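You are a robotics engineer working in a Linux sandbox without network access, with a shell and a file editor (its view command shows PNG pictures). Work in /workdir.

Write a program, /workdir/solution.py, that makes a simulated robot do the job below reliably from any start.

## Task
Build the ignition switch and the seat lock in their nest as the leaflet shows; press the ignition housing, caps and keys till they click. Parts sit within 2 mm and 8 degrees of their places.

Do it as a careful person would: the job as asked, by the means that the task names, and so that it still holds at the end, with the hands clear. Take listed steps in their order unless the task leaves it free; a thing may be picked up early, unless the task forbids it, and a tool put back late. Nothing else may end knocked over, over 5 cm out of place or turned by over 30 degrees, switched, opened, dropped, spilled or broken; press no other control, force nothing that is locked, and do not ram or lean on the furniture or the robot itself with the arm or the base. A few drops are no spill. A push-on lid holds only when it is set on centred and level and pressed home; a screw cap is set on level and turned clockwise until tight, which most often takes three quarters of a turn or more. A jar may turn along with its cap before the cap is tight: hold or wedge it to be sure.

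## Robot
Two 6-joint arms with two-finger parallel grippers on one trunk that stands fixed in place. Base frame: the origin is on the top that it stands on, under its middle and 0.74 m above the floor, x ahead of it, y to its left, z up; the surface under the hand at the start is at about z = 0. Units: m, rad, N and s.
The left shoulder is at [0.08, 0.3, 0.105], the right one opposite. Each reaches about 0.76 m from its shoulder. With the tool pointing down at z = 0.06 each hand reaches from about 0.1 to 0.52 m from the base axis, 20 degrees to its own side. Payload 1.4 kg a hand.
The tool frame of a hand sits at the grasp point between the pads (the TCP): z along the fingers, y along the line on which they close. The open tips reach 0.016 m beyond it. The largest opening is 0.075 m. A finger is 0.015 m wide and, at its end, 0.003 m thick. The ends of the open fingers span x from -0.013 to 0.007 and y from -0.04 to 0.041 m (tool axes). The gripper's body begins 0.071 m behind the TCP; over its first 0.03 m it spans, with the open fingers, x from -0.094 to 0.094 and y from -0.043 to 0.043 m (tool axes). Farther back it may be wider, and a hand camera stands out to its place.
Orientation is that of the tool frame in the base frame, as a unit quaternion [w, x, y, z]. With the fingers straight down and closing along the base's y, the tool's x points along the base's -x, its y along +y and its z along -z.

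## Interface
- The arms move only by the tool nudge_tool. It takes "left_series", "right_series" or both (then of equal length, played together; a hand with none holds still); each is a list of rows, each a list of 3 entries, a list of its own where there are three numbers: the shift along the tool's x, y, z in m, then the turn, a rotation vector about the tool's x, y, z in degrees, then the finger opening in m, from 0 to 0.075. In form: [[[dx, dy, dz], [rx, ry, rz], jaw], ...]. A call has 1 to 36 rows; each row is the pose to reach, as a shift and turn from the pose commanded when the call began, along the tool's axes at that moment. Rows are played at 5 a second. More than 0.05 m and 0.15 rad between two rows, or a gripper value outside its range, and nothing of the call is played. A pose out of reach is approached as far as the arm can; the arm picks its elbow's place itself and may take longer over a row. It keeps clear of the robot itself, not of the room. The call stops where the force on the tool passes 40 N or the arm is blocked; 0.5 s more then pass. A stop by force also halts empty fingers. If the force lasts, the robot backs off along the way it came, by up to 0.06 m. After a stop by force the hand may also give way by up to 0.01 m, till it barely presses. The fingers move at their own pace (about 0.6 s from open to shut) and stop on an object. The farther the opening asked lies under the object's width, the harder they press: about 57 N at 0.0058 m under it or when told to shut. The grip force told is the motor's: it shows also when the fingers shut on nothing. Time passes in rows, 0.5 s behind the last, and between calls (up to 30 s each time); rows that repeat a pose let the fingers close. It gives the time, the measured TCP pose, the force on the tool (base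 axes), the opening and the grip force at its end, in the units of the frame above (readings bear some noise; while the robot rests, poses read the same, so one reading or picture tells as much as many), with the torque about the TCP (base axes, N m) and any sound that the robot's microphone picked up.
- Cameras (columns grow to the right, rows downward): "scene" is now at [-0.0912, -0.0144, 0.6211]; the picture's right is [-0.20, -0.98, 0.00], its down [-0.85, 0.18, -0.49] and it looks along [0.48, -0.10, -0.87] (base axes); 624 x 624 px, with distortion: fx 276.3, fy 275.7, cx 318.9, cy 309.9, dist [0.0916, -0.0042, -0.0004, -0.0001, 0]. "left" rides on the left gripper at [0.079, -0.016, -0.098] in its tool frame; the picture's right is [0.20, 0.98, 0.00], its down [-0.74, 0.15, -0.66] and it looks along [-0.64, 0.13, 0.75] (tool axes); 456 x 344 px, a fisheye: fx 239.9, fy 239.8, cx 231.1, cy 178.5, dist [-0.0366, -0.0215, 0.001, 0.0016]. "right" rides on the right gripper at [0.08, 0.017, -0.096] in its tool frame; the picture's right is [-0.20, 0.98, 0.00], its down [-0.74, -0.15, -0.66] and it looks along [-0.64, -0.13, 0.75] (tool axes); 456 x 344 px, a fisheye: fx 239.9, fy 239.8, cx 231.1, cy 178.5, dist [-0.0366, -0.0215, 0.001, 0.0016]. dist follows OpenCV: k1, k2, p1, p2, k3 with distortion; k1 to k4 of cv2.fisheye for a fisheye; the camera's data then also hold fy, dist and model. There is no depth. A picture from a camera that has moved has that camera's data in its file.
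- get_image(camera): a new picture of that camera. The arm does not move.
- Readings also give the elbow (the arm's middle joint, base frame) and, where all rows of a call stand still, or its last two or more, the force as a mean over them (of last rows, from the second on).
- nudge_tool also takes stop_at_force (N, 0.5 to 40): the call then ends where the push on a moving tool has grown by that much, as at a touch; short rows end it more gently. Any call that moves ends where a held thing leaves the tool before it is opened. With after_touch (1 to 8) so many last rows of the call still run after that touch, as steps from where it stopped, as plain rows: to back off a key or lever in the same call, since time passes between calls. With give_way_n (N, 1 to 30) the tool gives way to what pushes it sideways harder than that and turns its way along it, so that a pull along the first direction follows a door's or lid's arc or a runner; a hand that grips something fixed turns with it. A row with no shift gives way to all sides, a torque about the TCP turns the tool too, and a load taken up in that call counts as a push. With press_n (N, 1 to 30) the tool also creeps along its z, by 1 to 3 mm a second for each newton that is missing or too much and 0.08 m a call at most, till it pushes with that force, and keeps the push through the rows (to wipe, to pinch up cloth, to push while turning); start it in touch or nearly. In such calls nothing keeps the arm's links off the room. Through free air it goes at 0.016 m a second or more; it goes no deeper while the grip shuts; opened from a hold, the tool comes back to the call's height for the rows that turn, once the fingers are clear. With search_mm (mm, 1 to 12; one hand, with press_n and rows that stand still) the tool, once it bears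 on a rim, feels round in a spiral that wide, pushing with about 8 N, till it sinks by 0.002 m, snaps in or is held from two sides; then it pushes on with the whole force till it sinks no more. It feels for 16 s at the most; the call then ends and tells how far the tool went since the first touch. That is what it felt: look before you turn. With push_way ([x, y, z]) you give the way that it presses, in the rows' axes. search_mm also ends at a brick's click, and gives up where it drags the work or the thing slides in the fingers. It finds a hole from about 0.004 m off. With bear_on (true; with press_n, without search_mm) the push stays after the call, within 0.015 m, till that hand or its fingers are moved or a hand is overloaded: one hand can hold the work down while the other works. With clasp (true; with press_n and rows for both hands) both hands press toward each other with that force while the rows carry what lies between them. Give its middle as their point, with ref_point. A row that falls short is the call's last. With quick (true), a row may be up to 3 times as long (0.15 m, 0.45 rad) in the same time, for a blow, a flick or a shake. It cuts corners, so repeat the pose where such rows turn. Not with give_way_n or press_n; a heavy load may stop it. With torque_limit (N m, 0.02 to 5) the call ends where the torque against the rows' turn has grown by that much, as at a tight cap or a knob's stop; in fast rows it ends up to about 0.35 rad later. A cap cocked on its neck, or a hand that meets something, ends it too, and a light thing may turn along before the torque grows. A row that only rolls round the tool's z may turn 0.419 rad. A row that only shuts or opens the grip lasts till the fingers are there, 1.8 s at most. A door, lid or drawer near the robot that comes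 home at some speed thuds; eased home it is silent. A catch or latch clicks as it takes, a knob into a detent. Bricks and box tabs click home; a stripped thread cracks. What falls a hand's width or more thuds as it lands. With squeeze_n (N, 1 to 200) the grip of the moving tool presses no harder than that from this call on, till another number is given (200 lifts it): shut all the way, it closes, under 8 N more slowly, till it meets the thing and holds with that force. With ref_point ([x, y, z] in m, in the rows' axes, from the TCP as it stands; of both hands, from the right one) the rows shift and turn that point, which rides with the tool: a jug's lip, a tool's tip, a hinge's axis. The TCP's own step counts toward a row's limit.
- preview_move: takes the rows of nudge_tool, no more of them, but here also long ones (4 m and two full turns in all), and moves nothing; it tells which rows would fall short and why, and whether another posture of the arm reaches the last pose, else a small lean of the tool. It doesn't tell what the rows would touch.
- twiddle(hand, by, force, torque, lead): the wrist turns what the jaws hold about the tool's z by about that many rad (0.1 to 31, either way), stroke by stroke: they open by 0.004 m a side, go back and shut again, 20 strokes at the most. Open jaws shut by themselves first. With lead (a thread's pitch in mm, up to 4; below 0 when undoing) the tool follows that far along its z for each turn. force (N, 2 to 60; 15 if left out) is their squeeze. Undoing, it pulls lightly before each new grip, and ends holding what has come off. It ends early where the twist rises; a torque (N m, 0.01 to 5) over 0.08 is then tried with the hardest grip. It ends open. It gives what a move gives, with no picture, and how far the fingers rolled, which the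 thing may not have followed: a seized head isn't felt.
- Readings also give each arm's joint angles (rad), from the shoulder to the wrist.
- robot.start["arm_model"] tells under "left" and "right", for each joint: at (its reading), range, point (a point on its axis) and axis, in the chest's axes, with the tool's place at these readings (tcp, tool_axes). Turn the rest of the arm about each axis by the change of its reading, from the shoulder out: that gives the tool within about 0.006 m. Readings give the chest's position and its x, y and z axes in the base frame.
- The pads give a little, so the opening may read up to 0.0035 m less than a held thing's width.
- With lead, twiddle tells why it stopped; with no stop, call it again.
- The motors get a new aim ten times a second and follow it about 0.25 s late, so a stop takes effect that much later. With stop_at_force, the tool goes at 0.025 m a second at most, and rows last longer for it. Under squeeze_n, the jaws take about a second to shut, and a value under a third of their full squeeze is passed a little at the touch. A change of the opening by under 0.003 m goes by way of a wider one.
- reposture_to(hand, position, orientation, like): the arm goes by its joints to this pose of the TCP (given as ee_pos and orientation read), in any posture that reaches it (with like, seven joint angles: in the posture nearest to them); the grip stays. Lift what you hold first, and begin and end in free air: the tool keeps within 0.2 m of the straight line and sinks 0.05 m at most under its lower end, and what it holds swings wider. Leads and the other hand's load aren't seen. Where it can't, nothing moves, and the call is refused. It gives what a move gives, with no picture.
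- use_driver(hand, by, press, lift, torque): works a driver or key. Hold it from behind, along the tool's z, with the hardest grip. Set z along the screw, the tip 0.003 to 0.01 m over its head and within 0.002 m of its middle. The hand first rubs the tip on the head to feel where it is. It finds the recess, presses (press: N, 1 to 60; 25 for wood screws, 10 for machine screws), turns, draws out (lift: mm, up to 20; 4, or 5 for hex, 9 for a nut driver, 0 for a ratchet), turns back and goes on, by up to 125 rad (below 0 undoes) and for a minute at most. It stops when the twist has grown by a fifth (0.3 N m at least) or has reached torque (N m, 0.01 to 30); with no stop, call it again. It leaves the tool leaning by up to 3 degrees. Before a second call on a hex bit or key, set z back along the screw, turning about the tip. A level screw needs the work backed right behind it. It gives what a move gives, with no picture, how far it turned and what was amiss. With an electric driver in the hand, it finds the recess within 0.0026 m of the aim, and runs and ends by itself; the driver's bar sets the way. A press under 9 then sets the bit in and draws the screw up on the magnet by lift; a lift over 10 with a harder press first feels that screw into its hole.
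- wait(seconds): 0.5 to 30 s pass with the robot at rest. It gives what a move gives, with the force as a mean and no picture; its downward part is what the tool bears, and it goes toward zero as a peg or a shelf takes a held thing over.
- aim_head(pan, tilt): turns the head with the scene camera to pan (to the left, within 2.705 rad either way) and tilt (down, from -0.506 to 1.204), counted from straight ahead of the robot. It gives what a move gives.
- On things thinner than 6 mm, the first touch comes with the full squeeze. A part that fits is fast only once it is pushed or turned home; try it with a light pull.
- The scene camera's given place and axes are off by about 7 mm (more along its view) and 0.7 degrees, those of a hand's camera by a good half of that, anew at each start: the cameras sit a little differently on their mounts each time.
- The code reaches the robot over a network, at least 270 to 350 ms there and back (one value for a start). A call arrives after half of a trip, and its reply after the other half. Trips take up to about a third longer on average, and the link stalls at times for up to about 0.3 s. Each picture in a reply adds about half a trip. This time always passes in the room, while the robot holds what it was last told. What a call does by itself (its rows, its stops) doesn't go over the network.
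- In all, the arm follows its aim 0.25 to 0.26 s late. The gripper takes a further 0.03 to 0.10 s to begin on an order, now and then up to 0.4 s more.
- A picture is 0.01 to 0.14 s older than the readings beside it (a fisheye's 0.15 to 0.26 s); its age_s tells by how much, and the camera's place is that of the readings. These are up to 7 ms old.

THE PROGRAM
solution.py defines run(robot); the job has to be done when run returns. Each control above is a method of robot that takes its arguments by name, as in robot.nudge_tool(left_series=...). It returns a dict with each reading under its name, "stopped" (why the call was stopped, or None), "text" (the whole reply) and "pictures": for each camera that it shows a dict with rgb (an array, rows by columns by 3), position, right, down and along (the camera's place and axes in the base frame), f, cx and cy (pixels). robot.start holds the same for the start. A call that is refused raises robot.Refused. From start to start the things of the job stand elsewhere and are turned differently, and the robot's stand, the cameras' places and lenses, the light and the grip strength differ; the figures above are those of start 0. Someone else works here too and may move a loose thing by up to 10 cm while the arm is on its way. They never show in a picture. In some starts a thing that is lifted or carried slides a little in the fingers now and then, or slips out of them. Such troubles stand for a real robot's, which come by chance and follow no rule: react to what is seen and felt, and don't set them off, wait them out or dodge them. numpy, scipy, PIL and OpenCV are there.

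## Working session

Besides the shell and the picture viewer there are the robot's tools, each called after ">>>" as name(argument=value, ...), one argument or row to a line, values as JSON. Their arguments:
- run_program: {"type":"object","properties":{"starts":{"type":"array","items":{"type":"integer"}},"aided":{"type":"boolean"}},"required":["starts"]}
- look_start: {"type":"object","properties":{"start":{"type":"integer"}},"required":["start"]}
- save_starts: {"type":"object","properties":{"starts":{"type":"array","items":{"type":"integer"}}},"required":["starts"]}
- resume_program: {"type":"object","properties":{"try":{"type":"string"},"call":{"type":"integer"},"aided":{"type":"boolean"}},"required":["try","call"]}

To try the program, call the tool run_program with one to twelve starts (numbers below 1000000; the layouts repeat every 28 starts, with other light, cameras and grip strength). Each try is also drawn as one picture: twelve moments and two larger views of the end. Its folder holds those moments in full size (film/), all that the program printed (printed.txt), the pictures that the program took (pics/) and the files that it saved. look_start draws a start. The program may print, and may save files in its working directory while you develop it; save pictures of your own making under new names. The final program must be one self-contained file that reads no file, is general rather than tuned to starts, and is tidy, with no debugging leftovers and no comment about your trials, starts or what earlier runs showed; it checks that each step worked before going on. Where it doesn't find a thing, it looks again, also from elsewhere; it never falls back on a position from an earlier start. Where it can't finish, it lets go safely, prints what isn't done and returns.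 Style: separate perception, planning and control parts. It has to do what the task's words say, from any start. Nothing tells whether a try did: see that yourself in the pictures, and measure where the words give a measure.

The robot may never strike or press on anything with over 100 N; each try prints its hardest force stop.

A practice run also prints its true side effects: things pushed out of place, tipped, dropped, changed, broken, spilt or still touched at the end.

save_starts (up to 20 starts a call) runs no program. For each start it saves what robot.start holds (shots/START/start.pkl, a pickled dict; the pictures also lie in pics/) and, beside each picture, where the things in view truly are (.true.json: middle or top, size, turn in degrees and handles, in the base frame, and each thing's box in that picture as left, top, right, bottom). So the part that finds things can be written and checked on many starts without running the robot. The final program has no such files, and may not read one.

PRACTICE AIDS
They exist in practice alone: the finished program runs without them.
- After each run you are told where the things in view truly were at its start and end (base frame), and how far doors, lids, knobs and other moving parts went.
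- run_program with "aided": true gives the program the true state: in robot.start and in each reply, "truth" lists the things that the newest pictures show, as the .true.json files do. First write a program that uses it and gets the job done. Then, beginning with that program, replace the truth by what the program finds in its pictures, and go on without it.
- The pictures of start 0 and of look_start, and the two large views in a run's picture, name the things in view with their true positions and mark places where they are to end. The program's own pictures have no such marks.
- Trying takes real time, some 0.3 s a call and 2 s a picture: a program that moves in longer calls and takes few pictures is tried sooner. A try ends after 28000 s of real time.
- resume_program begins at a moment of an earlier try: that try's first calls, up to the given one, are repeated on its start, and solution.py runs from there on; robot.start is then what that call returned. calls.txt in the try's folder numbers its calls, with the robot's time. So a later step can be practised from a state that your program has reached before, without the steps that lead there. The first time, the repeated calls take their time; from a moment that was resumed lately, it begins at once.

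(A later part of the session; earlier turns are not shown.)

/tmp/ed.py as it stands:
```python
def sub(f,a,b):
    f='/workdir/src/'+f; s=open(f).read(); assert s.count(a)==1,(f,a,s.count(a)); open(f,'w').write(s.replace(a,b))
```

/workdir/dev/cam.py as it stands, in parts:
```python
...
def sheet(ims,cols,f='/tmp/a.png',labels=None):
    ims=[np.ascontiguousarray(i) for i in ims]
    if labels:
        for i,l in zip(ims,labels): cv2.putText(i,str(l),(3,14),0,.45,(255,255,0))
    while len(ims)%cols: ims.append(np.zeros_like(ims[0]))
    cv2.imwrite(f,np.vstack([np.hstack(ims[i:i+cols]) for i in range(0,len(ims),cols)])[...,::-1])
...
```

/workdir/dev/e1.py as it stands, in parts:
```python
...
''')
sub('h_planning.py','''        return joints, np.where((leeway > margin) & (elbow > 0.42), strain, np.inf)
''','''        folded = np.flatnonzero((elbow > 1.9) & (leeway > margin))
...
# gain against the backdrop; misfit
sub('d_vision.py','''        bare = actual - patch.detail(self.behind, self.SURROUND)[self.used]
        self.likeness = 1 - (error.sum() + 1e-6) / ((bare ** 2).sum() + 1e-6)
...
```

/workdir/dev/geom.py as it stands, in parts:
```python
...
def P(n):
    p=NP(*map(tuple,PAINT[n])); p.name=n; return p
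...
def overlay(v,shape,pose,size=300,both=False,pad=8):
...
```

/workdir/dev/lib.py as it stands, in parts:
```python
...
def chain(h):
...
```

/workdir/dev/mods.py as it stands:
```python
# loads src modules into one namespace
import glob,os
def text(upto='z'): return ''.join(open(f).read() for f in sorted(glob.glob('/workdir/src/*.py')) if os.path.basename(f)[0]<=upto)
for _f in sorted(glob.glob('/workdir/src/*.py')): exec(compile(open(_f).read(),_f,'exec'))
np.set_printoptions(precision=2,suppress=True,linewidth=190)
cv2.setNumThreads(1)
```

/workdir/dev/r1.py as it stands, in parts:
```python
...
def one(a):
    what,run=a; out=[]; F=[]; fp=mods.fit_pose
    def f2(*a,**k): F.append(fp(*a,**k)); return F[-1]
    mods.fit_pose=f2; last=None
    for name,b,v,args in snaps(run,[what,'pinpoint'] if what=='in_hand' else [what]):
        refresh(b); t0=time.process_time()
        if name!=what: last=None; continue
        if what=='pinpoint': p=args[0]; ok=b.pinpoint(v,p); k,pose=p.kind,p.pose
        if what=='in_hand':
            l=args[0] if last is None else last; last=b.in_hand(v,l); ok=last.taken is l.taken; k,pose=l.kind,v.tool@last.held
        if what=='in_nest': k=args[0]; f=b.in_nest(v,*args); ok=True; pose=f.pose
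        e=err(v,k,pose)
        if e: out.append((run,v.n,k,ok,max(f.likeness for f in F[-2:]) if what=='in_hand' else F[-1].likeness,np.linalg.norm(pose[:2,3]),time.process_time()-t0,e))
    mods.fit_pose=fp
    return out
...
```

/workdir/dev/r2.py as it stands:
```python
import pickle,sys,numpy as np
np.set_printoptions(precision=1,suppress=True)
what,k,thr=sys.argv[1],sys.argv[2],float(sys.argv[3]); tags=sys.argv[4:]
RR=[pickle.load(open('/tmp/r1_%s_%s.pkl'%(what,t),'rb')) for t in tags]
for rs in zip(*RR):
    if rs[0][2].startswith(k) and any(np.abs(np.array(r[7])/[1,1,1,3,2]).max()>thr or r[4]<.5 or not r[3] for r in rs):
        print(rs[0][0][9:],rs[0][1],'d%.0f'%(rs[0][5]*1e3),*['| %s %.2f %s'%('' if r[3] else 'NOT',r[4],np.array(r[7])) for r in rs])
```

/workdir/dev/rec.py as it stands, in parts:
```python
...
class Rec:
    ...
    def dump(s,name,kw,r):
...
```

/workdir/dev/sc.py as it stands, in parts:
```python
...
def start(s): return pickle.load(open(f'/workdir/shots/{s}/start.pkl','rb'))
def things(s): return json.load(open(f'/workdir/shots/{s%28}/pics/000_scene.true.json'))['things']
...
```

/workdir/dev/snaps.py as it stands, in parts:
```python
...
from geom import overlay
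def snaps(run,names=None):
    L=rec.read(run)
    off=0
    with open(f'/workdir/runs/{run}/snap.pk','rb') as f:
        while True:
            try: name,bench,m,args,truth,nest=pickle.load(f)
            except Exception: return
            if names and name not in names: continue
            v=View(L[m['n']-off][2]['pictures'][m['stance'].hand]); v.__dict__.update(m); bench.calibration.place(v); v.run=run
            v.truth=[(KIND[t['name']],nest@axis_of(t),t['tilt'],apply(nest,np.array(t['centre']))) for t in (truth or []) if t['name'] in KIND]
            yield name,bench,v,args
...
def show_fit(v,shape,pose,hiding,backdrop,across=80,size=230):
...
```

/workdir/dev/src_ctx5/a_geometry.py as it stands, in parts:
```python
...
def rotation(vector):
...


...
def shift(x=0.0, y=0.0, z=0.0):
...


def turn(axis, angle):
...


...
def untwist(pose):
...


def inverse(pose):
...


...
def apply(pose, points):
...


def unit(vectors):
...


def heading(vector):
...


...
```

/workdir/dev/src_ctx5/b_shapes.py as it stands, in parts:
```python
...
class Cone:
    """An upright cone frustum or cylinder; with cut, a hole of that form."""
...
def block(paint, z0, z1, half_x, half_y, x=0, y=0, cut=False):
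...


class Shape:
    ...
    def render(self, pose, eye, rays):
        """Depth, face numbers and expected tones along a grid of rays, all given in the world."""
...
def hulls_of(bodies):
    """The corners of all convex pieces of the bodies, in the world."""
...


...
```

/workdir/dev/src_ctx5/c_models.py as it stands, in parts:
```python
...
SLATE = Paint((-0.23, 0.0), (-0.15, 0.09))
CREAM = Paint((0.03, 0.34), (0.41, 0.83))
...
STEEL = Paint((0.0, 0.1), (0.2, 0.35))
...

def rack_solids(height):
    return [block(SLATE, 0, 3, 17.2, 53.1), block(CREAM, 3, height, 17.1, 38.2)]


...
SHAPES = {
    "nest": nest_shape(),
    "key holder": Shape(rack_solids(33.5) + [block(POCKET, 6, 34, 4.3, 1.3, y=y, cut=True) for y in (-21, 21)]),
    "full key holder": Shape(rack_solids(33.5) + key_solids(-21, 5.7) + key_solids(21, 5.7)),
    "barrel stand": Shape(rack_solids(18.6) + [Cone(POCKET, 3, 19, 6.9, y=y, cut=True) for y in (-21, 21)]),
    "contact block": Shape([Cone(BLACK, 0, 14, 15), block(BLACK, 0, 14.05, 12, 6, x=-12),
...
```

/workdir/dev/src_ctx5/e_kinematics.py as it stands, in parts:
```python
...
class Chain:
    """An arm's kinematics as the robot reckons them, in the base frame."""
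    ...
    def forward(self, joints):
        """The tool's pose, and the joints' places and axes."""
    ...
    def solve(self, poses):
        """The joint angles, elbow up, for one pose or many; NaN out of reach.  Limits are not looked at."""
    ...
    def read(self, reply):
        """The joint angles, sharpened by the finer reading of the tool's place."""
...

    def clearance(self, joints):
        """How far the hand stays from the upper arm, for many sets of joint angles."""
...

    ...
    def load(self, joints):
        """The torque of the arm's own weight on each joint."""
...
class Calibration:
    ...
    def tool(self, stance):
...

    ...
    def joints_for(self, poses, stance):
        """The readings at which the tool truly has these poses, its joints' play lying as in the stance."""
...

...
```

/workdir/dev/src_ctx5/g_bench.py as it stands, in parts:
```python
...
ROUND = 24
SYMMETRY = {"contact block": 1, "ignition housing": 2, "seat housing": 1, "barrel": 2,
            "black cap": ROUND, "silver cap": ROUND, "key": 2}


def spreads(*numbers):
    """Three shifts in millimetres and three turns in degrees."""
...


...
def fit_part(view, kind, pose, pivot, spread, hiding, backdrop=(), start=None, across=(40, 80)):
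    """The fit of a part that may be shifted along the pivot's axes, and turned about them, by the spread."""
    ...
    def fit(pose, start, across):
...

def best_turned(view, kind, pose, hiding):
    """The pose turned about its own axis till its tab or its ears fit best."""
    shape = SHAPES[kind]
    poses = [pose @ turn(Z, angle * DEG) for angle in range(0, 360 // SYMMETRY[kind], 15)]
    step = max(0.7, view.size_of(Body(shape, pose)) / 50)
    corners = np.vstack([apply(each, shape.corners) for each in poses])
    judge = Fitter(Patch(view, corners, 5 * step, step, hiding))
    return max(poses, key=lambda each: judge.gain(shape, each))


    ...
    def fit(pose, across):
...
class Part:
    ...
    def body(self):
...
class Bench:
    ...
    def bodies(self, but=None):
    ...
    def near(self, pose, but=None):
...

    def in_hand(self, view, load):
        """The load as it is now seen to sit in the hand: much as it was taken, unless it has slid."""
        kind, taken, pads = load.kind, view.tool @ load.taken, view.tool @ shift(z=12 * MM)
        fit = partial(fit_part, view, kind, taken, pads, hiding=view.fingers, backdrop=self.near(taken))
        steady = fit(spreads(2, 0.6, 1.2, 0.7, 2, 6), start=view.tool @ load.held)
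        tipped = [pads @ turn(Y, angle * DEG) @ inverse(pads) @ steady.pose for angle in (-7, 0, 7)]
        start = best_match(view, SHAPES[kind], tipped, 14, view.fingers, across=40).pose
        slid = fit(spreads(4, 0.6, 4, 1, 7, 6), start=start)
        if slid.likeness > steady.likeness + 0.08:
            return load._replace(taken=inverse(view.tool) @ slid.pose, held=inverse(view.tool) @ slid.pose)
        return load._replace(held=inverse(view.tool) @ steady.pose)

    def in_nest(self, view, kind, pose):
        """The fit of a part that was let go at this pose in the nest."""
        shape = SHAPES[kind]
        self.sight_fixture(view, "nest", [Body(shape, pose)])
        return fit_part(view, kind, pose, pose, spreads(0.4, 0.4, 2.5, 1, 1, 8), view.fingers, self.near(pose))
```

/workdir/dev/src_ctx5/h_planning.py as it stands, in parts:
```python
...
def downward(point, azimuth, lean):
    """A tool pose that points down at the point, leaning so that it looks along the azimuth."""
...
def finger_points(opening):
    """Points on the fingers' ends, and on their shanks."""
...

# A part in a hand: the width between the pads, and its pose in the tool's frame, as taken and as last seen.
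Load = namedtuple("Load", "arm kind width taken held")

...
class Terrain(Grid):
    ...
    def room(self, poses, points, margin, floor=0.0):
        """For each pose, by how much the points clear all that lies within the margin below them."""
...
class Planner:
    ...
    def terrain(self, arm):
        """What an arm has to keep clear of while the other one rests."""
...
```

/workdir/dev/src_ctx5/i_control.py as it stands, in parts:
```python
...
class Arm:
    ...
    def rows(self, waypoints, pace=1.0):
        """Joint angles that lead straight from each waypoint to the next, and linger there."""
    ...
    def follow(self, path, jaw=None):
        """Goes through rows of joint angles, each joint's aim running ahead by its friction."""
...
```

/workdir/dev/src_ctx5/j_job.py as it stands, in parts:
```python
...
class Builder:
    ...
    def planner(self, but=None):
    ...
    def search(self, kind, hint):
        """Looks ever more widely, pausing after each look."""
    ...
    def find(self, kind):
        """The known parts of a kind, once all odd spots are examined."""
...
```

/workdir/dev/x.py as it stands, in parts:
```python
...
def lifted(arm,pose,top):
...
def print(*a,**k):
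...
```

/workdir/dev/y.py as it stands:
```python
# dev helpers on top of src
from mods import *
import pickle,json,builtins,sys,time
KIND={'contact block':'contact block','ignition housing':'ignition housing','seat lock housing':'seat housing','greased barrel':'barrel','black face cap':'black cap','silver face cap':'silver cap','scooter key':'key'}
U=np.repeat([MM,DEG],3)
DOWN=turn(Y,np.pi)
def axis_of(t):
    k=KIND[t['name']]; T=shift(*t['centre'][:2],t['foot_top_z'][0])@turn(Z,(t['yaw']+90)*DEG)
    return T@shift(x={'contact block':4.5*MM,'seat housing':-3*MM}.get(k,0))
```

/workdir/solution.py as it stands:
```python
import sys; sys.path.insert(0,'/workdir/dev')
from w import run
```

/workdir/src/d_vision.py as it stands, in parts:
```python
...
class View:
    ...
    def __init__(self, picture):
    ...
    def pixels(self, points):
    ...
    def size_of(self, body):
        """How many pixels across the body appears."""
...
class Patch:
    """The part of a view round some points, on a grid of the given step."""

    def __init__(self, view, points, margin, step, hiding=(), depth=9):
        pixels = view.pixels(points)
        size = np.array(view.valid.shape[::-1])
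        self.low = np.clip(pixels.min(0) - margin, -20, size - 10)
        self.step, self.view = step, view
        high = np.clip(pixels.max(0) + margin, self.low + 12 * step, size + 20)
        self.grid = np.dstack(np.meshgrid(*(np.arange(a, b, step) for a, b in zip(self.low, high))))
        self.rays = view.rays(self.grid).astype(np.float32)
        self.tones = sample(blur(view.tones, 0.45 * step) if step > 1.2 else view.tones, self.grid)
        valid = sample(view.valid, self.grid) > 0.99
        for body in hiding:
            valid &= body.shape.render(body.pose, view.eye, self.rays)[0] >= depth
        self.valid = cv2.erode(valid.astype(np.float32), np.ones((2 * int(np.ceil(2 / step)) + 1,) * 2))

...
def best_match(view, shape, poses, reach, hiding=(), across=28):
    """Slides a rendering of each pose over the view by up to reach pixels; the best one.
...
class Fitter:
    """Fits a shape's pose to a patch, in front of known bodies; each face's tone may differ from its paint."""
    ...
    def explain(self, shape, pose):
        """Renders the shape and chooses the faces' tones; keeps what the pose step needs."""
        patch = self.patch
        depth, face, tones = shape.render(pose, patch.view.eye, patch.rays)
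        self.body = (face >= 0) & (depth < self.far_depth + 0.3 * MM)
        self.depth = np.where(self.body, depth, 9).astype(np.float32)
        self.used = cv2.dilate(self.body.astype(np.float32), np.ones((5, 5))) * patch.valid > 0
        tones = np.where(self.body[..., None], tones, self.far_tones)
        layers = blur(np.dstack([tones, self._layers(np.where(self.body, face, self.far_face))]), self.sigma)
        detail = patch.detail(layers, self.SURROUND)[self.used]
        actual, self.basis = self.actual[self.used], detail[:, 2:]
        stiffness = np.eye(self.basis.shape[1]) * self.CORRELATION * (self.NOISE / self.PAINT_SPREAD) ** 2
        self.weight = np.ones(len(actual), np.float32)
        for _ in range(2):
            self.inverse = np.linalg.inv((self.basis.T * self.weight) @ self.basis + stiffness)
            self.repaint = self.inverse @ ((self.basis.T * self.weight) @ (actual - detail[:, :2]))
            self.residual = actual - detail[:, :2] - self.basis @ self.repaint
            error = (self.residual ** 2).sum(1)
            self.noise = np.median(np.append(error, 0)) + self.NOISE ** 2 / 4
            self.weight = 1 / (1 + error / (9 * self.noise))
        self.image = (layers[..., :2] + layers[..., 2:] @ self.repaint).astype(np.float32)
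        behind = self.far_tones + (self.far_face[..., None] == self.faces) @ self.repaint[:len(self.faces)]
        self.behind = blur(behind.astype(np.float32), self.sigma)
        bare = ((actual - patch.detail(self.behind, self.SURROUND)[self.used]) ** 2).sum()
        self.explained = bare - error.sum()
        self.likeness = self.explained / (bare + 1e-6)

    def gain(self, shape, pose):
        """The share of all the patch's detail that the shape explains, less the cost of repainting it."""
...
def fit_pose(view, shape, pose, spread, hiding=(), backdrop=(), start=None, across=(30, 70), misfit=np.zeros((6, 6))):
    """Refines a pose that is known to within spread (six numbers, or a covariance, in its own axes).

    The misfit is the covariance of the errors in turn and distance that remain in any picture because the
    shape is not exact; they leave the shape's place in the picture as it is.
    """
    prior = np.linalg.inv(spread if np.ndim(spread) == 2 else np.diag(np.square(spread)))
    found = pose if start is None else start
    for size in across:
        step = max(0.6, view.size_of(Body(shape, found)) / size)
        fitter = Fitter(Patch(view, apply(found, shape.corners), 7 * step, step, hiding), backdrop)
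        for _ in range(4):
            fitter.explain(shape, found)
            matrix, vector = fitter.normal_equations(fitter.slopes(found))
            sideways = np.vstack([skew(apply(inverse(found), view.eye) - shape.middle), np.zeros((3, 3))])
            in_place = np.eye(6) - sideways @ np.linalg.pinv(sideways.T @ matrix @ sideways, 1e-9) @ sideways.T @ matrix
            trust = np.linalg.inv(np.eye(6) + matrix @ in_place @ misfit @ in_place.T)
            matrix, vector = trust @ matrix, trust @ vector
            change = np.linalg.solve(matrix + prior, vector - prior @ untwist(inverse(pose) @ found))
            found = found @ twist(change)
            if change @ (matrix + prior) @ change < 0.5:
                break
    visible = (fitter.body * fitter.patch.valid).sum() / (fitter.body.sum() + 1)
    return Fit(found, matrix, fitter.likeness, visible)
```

View /tmp/a.png

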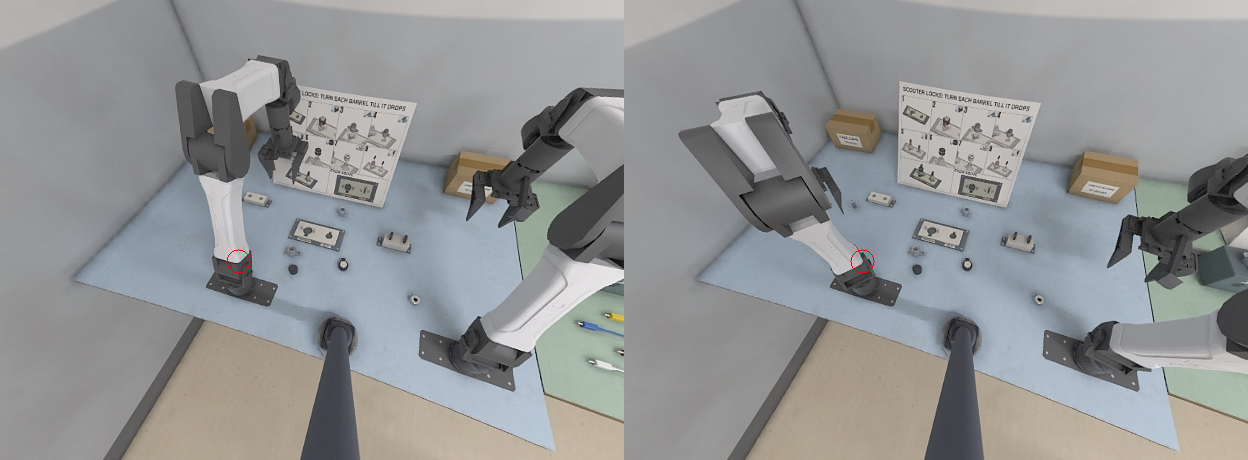

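```bash
cd /workdir/dev; cat > k15.py <<'E'
from snaps import *
import w,mods
B,nest,n=pickle.load(open('../runs/015_start19/c124.pkl','rb')); P=B.planner(); arm=B.rig.arms[0]
pose=shift(-.174,.198,0); a0=heading(pose[:3,3]-arm.foot); T=P.terrain(arm)
for az in (0,30,60,180):
  for lean in (-50,-40,-30,-20,-10):
    t=(downward(pose[:3,3]+(0,0,.029),a0+az*DEG,(lean if az<180 else -lean)*DEG)@shift(-MM,0,-12*MM))[None]
    j=arm.calibration.joints_for(t,arm.stance); j2=arm.calibration.joints_for(shift(z=.03)@t,arm.stance); tips,sh=finger_points(.027)
    lee=lambda j:np.minimum(j-arm.chain.low,arm.chain.high-j).min().round(2)
    print(az,lean,j[0].round(2),lee(j),lee(j2),'clear %.0f'%(arm.chain.clearance(j)[0]/MM),'room',[int(T.room(t,p,m)[0]/MM) for p,m in ((tips,2),(sh,6),(P.BODY,2),(P.BODY,12))])
L=rec.read('015_start19'); cam.sheet([cam.gam(L[139][2]['pictures'][k]['rgb']) for k in L[139][2]['pictures']],1)
print(L[148][2]['text'][:400])
E
OMP_NUM_THREADS=1 python k15.py
```

```text
0 -50 [-0.62  0.42  2.23  1.35  1.57 -0.02] 0.19 0.07 clear 30 room [22, 22, 9, 9]
0 -40 [-0.62  0.24  2.3   1.29  1.57 -0.02] 0.24 0.12 clear 23 room [22, 27, 31, 6]
0 -30 [-0.62  0.04  2.37  1.24  1.57 -0.02] 0.3 0.16 clear 15 room [22, 33, 0, -7]
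0 -20 [-0.62 -0.16  2.44  1.2   1.57 -0.02] 0.34 0.2 clear 12 room [23, 38, -20, -20]
0 -10 [-0.61 -0.37  2.51  1.17  1.58 -0.01] 0.37 0.23 clear 12 room [24, 43, -30, -30]
30 -50 [-0.99  0.39  2.26  1.33  1.45  0.09] 0.21 0.08 clear 25 room [22, 22, 9, 9]
30 -40 [-0.97  0.21  2.33  1.28  1.46  0.12] 0.26 0.13 clear 18 room [22, 27, 6, -4]
30 -30 [-0.95  0.01  2.4   1.23  1.48  0.15] 0.31 0.17 clear 12 room [22, 33, -7, -16]
30 -20 [-0.92 -0.19  2.46  1.19  1.5   0.19] 0.34 0.2 clear 10 room [23, 38, -20, -26]
30 -10 [-0.87 -0.4   2.53  1.17  1.53  0.25] 0.36 0.23 clear 5 room [24, 43, -30, -33]
60 -50 [-1.36  0.32  2.36  1.28  1.34  0.19] 0.26 0.12 clear 8 room [22, 10, 8, -4]
60 -40 [-1.33  0.12  2.42  1.24  1.36  0.25] 0.29 0.15 clear 11 room [22, 15, -4, -15]
60 -30 [-1.29 -0.08  2.47  1.21  1.39  0.32] 0.32 0.18 clear 15 room [22, 21, -24, -32]
60 -20 [-1.23 -0.28  2.52  1.2   1.43  0.4 ] 0.34 0.2 clear 16 room [23, 26, -31, -37]
60 -10 [-1.13 -0.49  2.57  1.19  1.49  0.51] 0.34 0.21 clear 15 room [24, -61, -36, -39]
180 -50 [-0.62  0.04  2.37  1.59  1.57 -3.15] -1.09 -1.09 clear 55 room [21, 36, 6, 6]
180 -40 [-0.61 -0.16  2.44  1.55  1.57 -3.15] -1.09 -1.09 clear 43 room [22, 39, 28, 3]
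180 -30 [-0.61 -0.38  2.51  1.52  1.57 -3.15] -1.09 -1.09 clear 29 room [22, 42, -1, -9]
180 -20 [-0.6  -0.61  2.58  1.5   1.57 -3.15] -1.09 -1.08 clear 15 room [23, 41, -21, -21]
180 -10 [-0.59 -0.85  2.64  1.51  1.57 -3.14] -1.08 -1.07 clear 1 room [24, -71, -30, -30]
clock: 377.1
left_ee_pos: [0.1925, 0.4576, 0.1206]
left_orientation: [0.008, -0.41, 0.912, 0.009]
left_force: [0.0, -0.2, 0.0]
left_wrist_torque: [-0.02, 0.03, 0.04]
left_opening: 0.0745
left_grasp_force: 0.1
left_joint angles: [-0.86, -0.105, 0.0, 1.939, 1.285, 1.581, -0.016]
left_elbow: [0.0536, 0.295, 0.3686]
right_ee_pos: [-0.0776, 0.1756, 0.1591]
right_orientation: [0.174, -0.342, 0.913, 0.14
```

View /tmp/a.png

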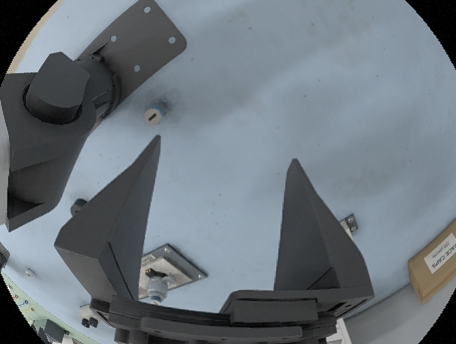

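```bash
cd /workdir/dev; cat > k15.py <<'E'
from snaps import *
import w,mods,sc
B,nest,n=pickle.load(open('../runs/015_start19/c124.pkl','rb')); P=B.planner()
pose=shift(-.174,.198,0); tips,sh=finger_points(.027)
for arm in B.rig.arms:
  a0=heading(pose[:3,3]-arm.foot); T=P.terrain(arm)
  G=list(product(range(-180,180,10),range(-55,56,5),range(-45,46,5)))
  t=np.array([downward(pose[:3,3]+(0,0,.029),a0+az*DEG,lean*DEG)@turn(X,tip*DEG)@shift(-MM,0,-12*MM) for az,lean,tip in G])
  j=arm.calibration.joints_for(t,arm.stance); lee=np.minimum(j-arm.chain.low,arm.chain.high-j).min(1); ok=np.flatnonzero(lee>.03)
  cl=arm.chain.clearance(j[ok]); r=np.array([T.room(t[ok],p,m) for p,m in ((tips,2),(sh,2),(P.BODY,2))]).T
  print(arm.hand,len(ok))
  for lim in (0,10,20,30,45):
    c=[(cl[i] if arm.hand=='left' else r[i].min(),i) for i in range(len(ok)) if abs(G[ok[i]][2])<=lim and (r[i].min()>.002 or arm.hand=='right')]
    if c: x,i=max(c); print('  tip<=',lim,G[ok[i]],'clear %.0f'%(cl[i]/MM),(r[i]/MM).round(),j[ok[i]].round(2))
D=[]
for s in range(28):
    D.append(min(np.linalg.norm(np.array(t['centre'][:2])-(.063,y)) for t in sc.things(s) if t['name'] in KIND for y in (.3,-.3)))
print((np.array(D)/MM).round())
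E
OMP_NUM_THREADS=1 python k15.py
```

```text
left 9907
  tip<= 0 (0, -50, 0) clear 30 [22. 22. 10.] [-0.62  0.42  2.23  1.35  1.57 -0.02]
  tip<= 10 (-80, -35, 10) clear 37 [20. 27. 32.] [ 0.16  0.05  2.46  1.24  1.75 -0.53]
  tip<= 20 (-70, -30, 20) clear 46 [18. 26. 30.] [-0.13  0.09  2.39  1.27  1.62 -0.64]
  tip<= 30 (-70, -35, 30) clear 54 [16. 20.  7.] [-0.22  0.28  2.31  1.33  1.58 -0.66]
  tip<= 45 (-50, -20, 45) clear 62 [13. 20.  8.] [-0.69  0.3   2.27  1.38  1.35 -0.91]
right 1185
  tip<= 0 (40, 55, 0) clear 214 [-128. -347. -292.] [ 1.35  1.11  0.68  0.55  0.93 -0.53]
  tip<= 10 (30, 55, -10) clear 209 [-127. -326. -286.] [ 1.34  1.2   0.51  0.65  0.89 -0.45]
  tip<= 20 (20, 55, -20) clear 208 [-196. -194. -269.] [ 1.32  1.26  0.4   0.69  0.84 -0.36]
  tip<= 30 (10, 55, -30) clear 211 [-202. -196. -241.] [ 1.3   1.25  0.47  0.61  0.78 -0.25]
  tip<= 45 (0, 55, -35) clear 217 [-200. -198.  -27.] [ 1.31  1.1   0.81  0.33  0.83 -0.1 ]
[140. 241. 132. 225. 223. 206. 211. 127. 185. 141. 136. 143. 222. 170. 150. 144. 102. 120. 250. 151. 162. 188. 287. 186. 221. 226. 100. 128.]
```

```bash
cd /workdir/dev; cat > pr3.py <<'E'
from y import *
def run(robot):
    rig=Rig(robot); arm=rig.arms[0]; ch=arm.chain; rng=np.random.default_rng(1); out=[]
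    arm.follow(arm.rows([arm.stance.joints,np.array([-.6,.05,1.9,1.3,1.57,0])]))
    foot=ch.points[0]*(1,1,0); C=[]
    while len(C)<260:
        r=rng.uniform(.06,.13); t=downward(foot+rotation(Z*.6)@X*r+(0,0,rng.uniform(.015,.07)),.6+rng.uniform(-90,90)*DEG,rng.uniform(-55,0)*DEG)@turn(X,rng.choice([0,0,1])*rng.uniform(-30,30)*DEG)
        j=ch.solve(t)
        if np.minimum(j-ch.low,ch.high-j).min()>.03 and .012<ch.clearance(j[None])[0]<.062: C.append((t,j))
    for lean in (-55,-50,-45,-40):
      for z in (.041,.08):
        t=downward(np.array([.124,.346,.029]),.62,lean*DEG)@shift(-MM,0,-12*MM); t=shift(z=z-.041)@t; C.append((t,ch.solve(t)))
    for t,j in C:
        s=untwist(inverse(arm.commanded)@t)
        try: r=robot.preview_move(left_series=[[list(s[:3]),list(s[3:]/DEG),.03]]); out.append((t,j,{k:v for k,v in r.items() if k!='pictures'}))
        except robot.Refused as e: out.append((t,j,str(e)))
    pickle.dump(out,open('pv.pkl','wb'))
E
cd ..; printf "import sys; sys.path.insert(0,'/workdir/dev')\nfrom pr3 import run\n" > solution.py
```

```text
(no output)
```

>>> run_program(
  starts=[19],
  aided=true,
)

```text
start 19: the program ran to its end; ended at 80 s after 269 calls; force stops 0; side effects: none; picture: runs/016_start19/film.png
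truly, at the start (base frame, m): contact block middle [0.213, 0.036, 0.01], turned 105.0 degrees; seat lock housing middle [0.409, 0.089, 0.015], turned -110.0 degrees; greased barrel middle [0.317, 0.475, 0.017], turned 171.0 degrees; ignition housing middle [0.206, 0.201, 0.015], turned 102.0 degrees; black face cap middle [0.15, 0.176, 0.008], turned -34.0 degrees; silver face cap middle [0.165, -0.179, 0.008], turned -94.0 degrees; scooter key middle [0.333, -0.081, 0.031], turned -90.0 degrees; scooter key middle [0.333, -0.123, 0.031], turned -90.0 degrees; leaflet middle [0.569, 0.169, 0.133], turned -90.0 degrees; stock carton middle [0.66, -0.32, 0.045], turned -94.0 degrees; stock carton middle [0.65, 0.63, 0.045], turned -84.0 degrees
truly, at the end (base frame, m): contact block middle [0.213, 0.036, 0.01], turned 105.0 degrees; seat lock housing middle [0.409, 0.089, 0.015], turned -110.0 degrees; greased barrel middle [0.317, 0.475, 0.017], turned 171.0 degrees; ignition housing middle [0.206, 0.201, 0.015], turned 102.0 degrees; black face cap middle [0.15, 0.176, 0.008], turned -34.0 degrees; silver face cap middle [0.165, -0.179, 0.008], turned -94.0 degrees; scooter key middle [0.333, -0.081, 0.031], turned -90.0 degrees; scooter key middle [0.333, -0.123, 0.031], turned -90.0 degrees; stock carton middle [0.66, -0.32, 0.045], turned -94.0 degrees; leaflet middle [0.569, 0.169, 0.133], turned -90.0 degrees
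```

```bash
cd /workdir/dev; cat > k16.py <<'E'
from y import *
import rec,re,collections
out=pickle.load(open('../runs/016_start19/pv.pkl','rb')); ch=Chain(rec.read('016_start19')[0][2],'left')
txt=[o[2] if isinstance(o[2],str) else o[2]['text'] for o in out]
print(collections.Counter(re.sub(r'[-\d.]+','#',t)[-260:] for t in txt).most_common(4))
bad=np.array(['short' in t for t in txt]); cl=ch.clearance(np.array([o[1] for o in out]))/MM
for lo in range(10,62,5): m=(cl>=lo)&(cl<lo+5); print(lo,m.sum(),bad[m].sum(),end=' | ')
print(); print(cl[-8:].round(),bad[-8:])
E
OMP_NUM_THREADS=1 python k16.py
```

```text
Traceback (most recent call last):
  File "/workdir/dev/k16.py", line 3, in <module>
    out=pickle.load(open('../runs/016_start19/pv.pkl','rb')); ch=Chain(rec.read('016_start19')[0][2],'left')
                                                                       ~~~~~~~~^^^^^^^^^^^^^^^
  File "/workdir/dev/rec.py", line 20, in read
    with open(f'/workdir/runs/{run}/log.pk','rb') as f:
         ~~~~^^^^^^^^^^^^^^^^^^^^^^^^^^^^^^^^^^^^
FileNotFoundError: [Errno 2] No such file or directory: '/workdir/runs/016_start19/log.pk'
```

```bash
cd /workdir/dev; sed -i "s/rec.read('016_start19')\[0\]\[2\]/__import__('sc').start(19)/" k16.py; OMP_NUM_THREADS=1 python k16.py
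```

```text
[('every row is in reach', 134), ("left hand would fall short: row # (row #: the arm would meet the robot's body; short by # m and # rad; no clear posture reaches the last pose from here)", 74), ("left hand would fall short: row # (row #: the arm would meet the robot's body; short by # m and # rad; no clear posture reaches the last pose from here; it does with the tool turned by [#, #, #] rad about the base axes)", 59), ('left hand would fall short: row # (row #: joint # at its end (# is at the shoulder); short by # m and # rad; no clear posture reaches the last pose from here; it does with the tool turned by [#, #, #] rad about the base axes)', 1)]
10 30 28 | 15 40 30 | 20 33 22 | 25 44 26 | 30 28 9 | 35 26 6 | 40 27 8 | 45 19 4 | 50 14 1 | 55 4 0 | 60 3 0 | 
[37. 31. 34. 29. 30. 28. 26. 26.] [ True  True  True False  True False  True False]
```

```bash
cd /workdir/dev; cat > k16.py <<'E'
from y import *
import re,sc
from scipy.optimize import minimize
out=pickle.load(open('../runs/016_start19/pv.pkl','rb')); ch=Chain(sc.start(19),'left')
txt=[o[2]['text'] for o in out]; bad=np.array(['body' in t for t in txt]); J=np.array([o[1] for o in out]); T=np.array([o[0] for o in out])
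short=np.array([float(re.search(r'short by ([\d.]+)',t)[1]) if b else 0 for t,b in zip(txt,bad)])
print(ch.points.round(3)); print(short[-8:])
F=[ch.forward(j)[1] for j in J]; sh=np.array([f[1] for f in F]); el=np.array([f[2] for f in F]); ft=ch.points[0]*(1,1,0)
def seg(p,a,b): u=b-a; t=np.clip(((p-a)*u).sum(-1)/(u*u).sum(-1),0,1); return np.linalg.norm(p-a-t[...,None]*u,axis=-1)
pts={'tip':(0,0,16),'tipL':(0,17,10),'tipR':(0,-17,10),'tcp':(0,0,0),'cam':(79,-16,-98),'camT':(94,0,-75),'body':(0,0,-80),'railL':(-20,60,-80),'railR':(-20,-60,-80),'mid':(0,0,-40)}
feat={}
for n,p in pts.items():
    w=T[:,:3,:3]@(np.array(p)*MM)+T[:,:3,3]
    feat[n+'-col']=seg(w,ft[None],ft[None]+(0,0,.105)); feat[n+'-up']=seg(w,sh,el)
left=np.ones(len(bad),bool)
for it in range(5):
    best=max(((bad&left&(v<np.sort(v[~bad])[0])).sum(),k) for k,v in feat.items()); k=best[1]; thr=np.sort(feat[k][~bad])[0]; left&=feat[k]>=thr
    print(k,'thr %.1f'%(thr/MM),best[0],'left bad',(bad&left).sum(),'last8',(feat[k][-8:]/MM).round())
E
OMP_NUM_THREADS=1 python k16.py
```

```text
[[0.06 0.3  0.06]
 [0.08 0.3  0.1 ]
 [0.19 0.3  0.34]
 [0.44 0.3  0.36]
 [0.48 0.3  0.29]
 [0.44 0.3  0.25]]
[0.01 0.   0.01 0.   0.01 0.   0.01 0.  ]
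mid-col thr 99.9 62 left bad 71 last8 [122. 122. 119. 119. 116. 116. 113. 113.]
tipL-col thr 77.3 16 left bad 55 last8 [83. 83. 83. 83. 83. 83. 83. 83.]
cam-up thr 52.6 13 left bad 42 last8 [66. 61. 63. 60. 59. 58. 55. 56.]
railR-up thr 68.0 6 left bad 36 last8 [158. 147. 155. 146. 151. 144. 147. 142.]
railL-up thr 65.0 6 left bad 30 last8 [159. 147. 155. 146. 152. 145. 147. 143.]
```

```bash
cd /workdir/dev; cat >> k16.py <<'E'
tip=T[:,:3,:3]@(0,0,.016)+T[:,:3,3]; r=np.linalg.norm((tip-ft)[:,:2],axis=1); cl=ch.clearance(J)
for i in np.argsort(r):
    if r[i]<.084 and tip[i,2]<.05 and (cl[i]>.028 or not bad[i]): print('BAD' if bad[i] else 'ok ','r %.0f z %.0f cl %.0f'%(r[i]/MM,tip[i,2]/MM,cl[i]/MM),'short %.0f'%(short[i]/MM),J[i].round(2),'tipx %.0f'%(np.arcsin(T[i][2,1])/DEG),'lean %.0f'%(np.arccos(-T[i][2,2])/DEG),txt[i][txt[i].find('turned by')+10:][:22] if 'turned by' in txt[i] else '')
E
OMP_NUM_THREADS=1 python k16.py | tail -n +13
```

```text
BAD r 58 z 47 cl 29 short 19 [-0.43 -0.26  2.43  1.41  1.85  0.98] tipx 30 lean 30 
BAD r 60 z 43 cl 29 short 15 [-0.24  0.08  2.37  1.37  1.59 -0.51] tipx -17 lean 39 
ok  r 69 z 15 cl 30 short 0 [-0.53  0.49  2.24  1.32  1.6  -0.02] tipx 0 lean 52 
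BAD r 73 z 18 cl 35 short 35 [-1.36  0.06  2.49  1.22  1.39  0.55] tipx 10 lean 37 
ok  r 74 z 31 cl 17 short 0 [-0.36  0.33  2.26  1.36  1.63 -0.22] tipx -7 lean 46 
BAD r 76 z 26 cl 37 short 10 [-0.62  0.53  2.18  1.4   1.57 -0.  ] tipx 0 lean 55 [0.122, 0.087, -0.209]
ok  r 76 z 12 cl 14 short 0 [-0.05  0.45  2.31  1.26  1.79 -0.18] tipx 0 lean 52 
BAD r 76 z 26 cl 34 short 9 [-0.62  0.44  2.21  1.37  1.57 -0.  ] tipx 0 lean 50 [-0.017, 0.436, -0.279
BAD r 77 z 25 cl 30 short 9 [-0.62  0.35  2.24  1.33  1.57 -0.  ] tipx 0 lean 45 [0.0, 0.454, -0.262] r
ok  r 78 z 38 cl 28 short 0 [-0.18 -0.07  2.39  1.3   1.67 -0.44] tipx -7 lean 28 
ok  r 80 z 5 cl 38 short 0 [-0.64  0.48  2.22  1.28  1.55  0.02] tipx 0 lean 48 
ok  r 81 z 43 cl 23 short 0 [-0.47  0.21  2.24  1.38  1.63 -0.07] tipx 0 lean 40 
ok  r 82 z 18 cl 15 short 0 [-0.48  0.14  2.34  1.24  1.54 -0.38] tipx -13 lean 33 
ok  r 83 z 35 cl 24 short 0 [-0.34  0.28  2.25  1.35  1.68 -0.12] tipx 0 lean 43 
ok  r 84 z 17 cl 33 short 0 [-0.4   0.4   2.23  1.31  1.69  0.04] tipx 6 lean 46 
```

```bash
cd /workdir/dev; python - <<'E'
from ed import sub
sub('c_models.py','''def rack_solids(height):
    return [block(SLATE, 0, 3, 17.2, 53.1), block(CREAM, 3, height, 17.1, 38.2)]
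''','''def screws(level, x, y):
    return [Cone(STEEL, level, level + 1.8, 4.3, 3, x=a * x, y=b * y) for a, b in product((-1, 1), repeat=2)]


def rack_solids(height):
    return [block(SLATE, 0, 3, 17.2, 53.1), block(CREAM, 3, height, 17.1, 38.2)] + screws(3, 10, 46.2)
''')
sub('d_vision.py','''        self.used = cv2.dilate(self.body.astype(np.float32), np.ones((5, 5))) * patch.valid > 0
''','''        covered = cv2.dilate(((face >= 0) & ~self.body).astype(np.float32), np.ones((3, 3)))
        self.used = cv2.dilate(self.body.astype(np.float32), np.ones((5, 5))) * patch.valid > covered
''')
sub('d_vision.py','''    visible = (fitter.body * fitter.patch.valid).sum() / (fitter.body.sum() + 1)''','''    visible = (fitter.body * fitter.patch.valid).sum() / (fitter.body.sum() + 1)''')
sub('d_vision.py',"def __init__(self, view, points, margin, step, hiding=(), depth=9):","def __init__(self, view, points, margin, step, hiding=()):")
sub('d_vision.py',"valid &= body.shape.render(body.pose, view.eye, self.rays)[0] >= depth","valid &= body.shape.render(body.pose, view.eye, self.rays)[1] < 0")
s=open('/workdir/src/g_bench.py').read()
a=s.index('    def in_hand(self'); b=s.index('    def in_nest(self')
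s=s[:a]+'''    def fit_held(self, view, kind, held, spread, start=None):
        pose, hiding = view.tool @ held, view.fingers * (kind != "key")
        spread = spread * (1, 1, 1, 1, 1, 0.1 if kind == "key" else 1)
        backdrop = self.near(pose) + view.fingers * (not hiding)
        return fit_part(view, kind, pose, view.tool @ PADS, spread, hiding, backdrop, start)

    def as_taken(self, view, load):
        """The load as it sits between the fingers before it is lifted."""
        held = inverse(view.tool) @ self.fit_held(view, load.kind, load.held, spreads(2, 0.5, 0.7, 0.7, 1.2, 6)).pose
        return load._replace(taken=held, held=held)

    def in_hand(self, view, load):
        """The load as it is now seen to sit in the hand: much as it was taken, unless it has slid."""
        kind, shape, pads = load.kind, SHAPES[load.kind], view.tool @ PADS
        taken = view.tool @ load.taken

        def moved(fit):
            return np.linalg.norm(np.subtract(*(view.pixels(apply(pose, shape.middle)) for pose in (fit.pose, taken))))

        steady = self.fit_held(view, kind, load.taken, spreads(1, 0.4, 0.7, 0.5, 1.2, 5), view.tool @ load.held)
        narrower = view.opening < load.opening - MM
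        if narrower or moved(steady) > 3 or steady.likeness < 0.6:
            guesses = [shift(z=-drop * MM) @ pads @ turn(Y, angle * DEG) @ inverse(pads) @ taken
                       for drop in np.arange(0, 25, 1.5) for angle in (-10, 0, 10)]
            judge = judge_among(view, [Body(shape, pose) for pose in guesses], view.fingers * (kind != "key"),
                                self.near(taken) + view.fingers * (kind == "key"))
            guess = max(guesses + [steady.pose], key=partial(judge.gain, shape))
            slid = self.fit_held(view, kind, load.taken, spreads(1.5, 0.5, 10, 0.7, 6, 6), guess)
            better = judge.gain(shape, slid.pose) / max(judge.gain(shape, steady.pose), 1e-3)
            if narrower or (moved(slid) > 3 and better > 0.9):
                held = inverse(view.tool) @ slid.pose
                return load._replace(opening=view.opening, taken=held, held=held)
        return load._replace(held=inverse(view.tool) @ steady.pose)

'''+s[b:]
s=s.replace('''def best_turned(view, kind, pose, hiding):
    """The pose turned about its own axis till its tab or its ears fit best."""
    shape = SHAPES[kind]
    poses = [pose @ turn(Z, angle * DEG) for angle in range(0, 360 // SYMMETRY[kind], 15)]
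    step = max(0.7, view.size_of(Body(shape, pose)) / 50)
    corners = np.vstack([apply(each, shape.corners) for each in poses])
    judge = Fitter(Patch(view, corners, 5 * step, step, hiding))
    return max(poses, key=lambda each: judge.gain(shape, each))
''','''def judge_among(view, bodies, hiding, backdrop=()):
    """A fitter on whose patch the gains of all these bodies can be compared."""
    step = max(0.7, view.size_of(bodies[0]) / 50)
    return Fitter(Patch(view, np.vstack(hulls_of(bodies)), 6 * step, step, hiding), backdrop)


def best_turned(view, kind, pose, hiding):
    """The pose turned about its own axis till its tab or its ears fit best.

    A lug that would face the camera has to show: where nothing does, it is behind the part.
    """
    shape, toward = SHAPES[kind], unit((view.eye - pose[:3, 3]) * (1, 1, 0))
    poses = [pose @ turn(Z, angle * DEG) for angle in range(0, 360 // SYMMETRY[kind], 15)]
    judge = judge_among(view, [Body(shape, each) for each in poses], hiding)
    return max(poses, key=lambda each: judge.gain(shape, each) - 0.006 * (kind == "seat housing") * toward @ each[:3, 0])
''')
s=s.replace('''            "black cap": ROUND, "silver cap": ROUND, "key": 2}
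''','''            "black cap": ROUND, "silver cap": ROUND, "key": 2}
PADS = shift(z=12 * MM)     # where the fingers' pads bear on a part, in the tool's frame
''')
open('/workdir/src/g_bench.py','w').write(s)
sub('h_planning.py','''# A part in a hand: the width between the pads, and its pose in the tool's frame, as taken and as last seen.
Load = namedtuple("Load", "arm kind width taken held")''','''# A part in a hand: its width, the fingers' opening on it, and its pose in the tool's frame, as taken and as last seen.
Load = namedtuple("Load", "arm kind width opening taken held")''')
# old pickles carry 5-field loads
s=open('snaps.py').read()
s=s.replace("def snaps(","""class _U(pickle.Unpickler):
    def find_class(s,m,n):
        if n=='Load': return _L
        return super().find_class(m,n)
class _L(Load):
    def __new__(c,*a): return Load(*a) if len(a)==len(Load._fields) else Load(*a[:3],a[2]-2*MM,*a[3:])
def snaps(""").replace("pickle.load(f)","_U(f).load()")
open('snaps.py','w').write(s)
s=open('r1.py').read()
s=s.replace("l=args[0] if last is None else last; last=b.in_hand(v,l); ok=last.taken is l.taken;","l=args[0] if last is None else last; first=last is None and run<'016' and v.opening>l.opening-MM; F.clear(); last=b.as_taken(v,l) if first else b.in_hand(v,l); ok=first or last.taken is l.taken;")
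open('r1.py','w').write(s)
E
export OMP_NUM_THREADS=1; python r1.py in_hand '015*' new2;python r2.py in_hand '' 2.5 new2 | grep -v 'd[1-3][0-9][0-9] |  \|1[78][0-9]\.'
```

```text
contact block     n 31 notok 0 like min 0.82 med 0.90 rms [0.5 0.8 1.2 1.  0.5] max [1.1 1.9 1.9 2.8 0.9] t 0.2
ignition housing  n 26 notok 0 like min 0.73 med 0.90 rms [0.6 1.3 2.3 1.  0.7] max [1.3 2.8 6.1 2.1 2.8] t 0.3
seat housing      n 36 notok 1 like min 0.67 med 0.76 rms [  4.2   0.7   0.7 119.4   0.9] max [  6.9   2.3   2.2 179.9   3.5] t 0.3
barrel            n 33 notok 0 like min 0.80 med 0.87 rms [0.8 1.1 1.1 3.5 1.2] max [1.9 2.6 1.9 7.8 1.9] t 0.7
black cap         n 16 notok 0 like min 0.72 med 0.97 rms [0.7 0.7 0.6 0.  0.5] max [1.3 1.4 1.1 0.  0.9] t 0.3
silver cap        n 15 notok 4 like min 0.53 med 0.69 rms [0.5 0.7 6.1 0.  4.2] max [ 1.   2.3 12.3  0.   9.5] t 0.9
key               n 27 notok 0 like min 0.62 med 0.91 rms [0.9 0.5 0.8 0.5 0.6] max [1.5 1.1 1.3 0.9 1. ] t 0.2
0 110 d33 |  0.89 [ 0.5 -2.7 -2.2 -1.2  0.4]
0 114 d31 |  0.82 [ 1.3 -2.8 -1.5  0.8 -0.6]
16 96 d255 | NOT 0.67 [-1.  -2.4  7.  -1.3  4.3]
16 98 d34 |  0.88 [ 0.3 -1.4  5.8  0.2 -2.8]
16 102 d36 |  0.79 [ 0.3 -1.6  4.3 -0.4  1. ]
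16 104 d31 |  0.93 [ 0.5 -2.3  6.1 -0.9  0.9]
16 108 d30 |  0.93 [ 0.9 -2.4  5.8 -1.  -0.2]
20 92 d42 | NOT 0.67 [ 1.7  1.6 -2.2  3.6  3.5]
20 192 d42 | NOT 0.74 [-0.6 -0.9 -8.3 -0.   9.4]
20 196 d45 | NOT 0.53 [ -0.6  -2.3 -12.3  -0.    0.6]
21 57 d415 |  0.92 [ 1.1  4.1 -1.2  1.5 -0.5]
21 185 d39 |  0.81 [-0.6 -2.3 -0.6 -7.8 -0.6]
21 189 d41 |  0.84 [-0.  -2.6 -0.1 -7.2 -0.2]
21 227 d41 | NOT 0.75 [-0.2  0.5 -8.3  0.   9.5]
21 231 d42 |  0.61 [ 0.  -0.7 -8.   0.   8.8]
27 55 d410 |  0.92 [2.6 1.3 1.2 0.4 0.3]
9 200 d44 | NOT 0.81 [ -0.8  -0.4 -10.1  -0.    2.5]
9 204 d42 |  0.60 [ -0.9  -0.1 -10.4  -0.    0.7]
```

```bash
cd /workdir/dev; cat > k8.py <<'E'
from snaps import *
ims=[];lab=[]
for s,n in eval(sys.argv[1]):
  for name,b,v,a in snaps('015_start%d'%s,['in_hand']):
    if v.n!=n: continue
    l=a[0]; sh=SHAPES[l.kind]; P=v.tool@b.in_hand(v,l).held; T=[t for t in v.truth if t[0]==l.kind][0][1]
    T=best_match(v,sh,[T],10,v.fingers,across=60).pose if s==16 else v.tool@l.held
    o,lk=show_fit(v,sh,T,v.fingers,b.near(P),size=230); o2,lk2=show_fit(v,sh,P,v.fingers,b.near(P),size=230)
    ims+=[overlay(v,sh,T,230,True)[:230]]+o+o2[:1]; lab+=['%d #%d'%(s,n),'true %.2f'%lk,'','','','est %.2f'%lk2]
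cam.sheet(ims,6,labels=lab)
E
OMP_NUM_THREADS=1 python k8.py "[(16,96),(20,192),(21,227),(9,200)]"
```

```text
(no output)
```

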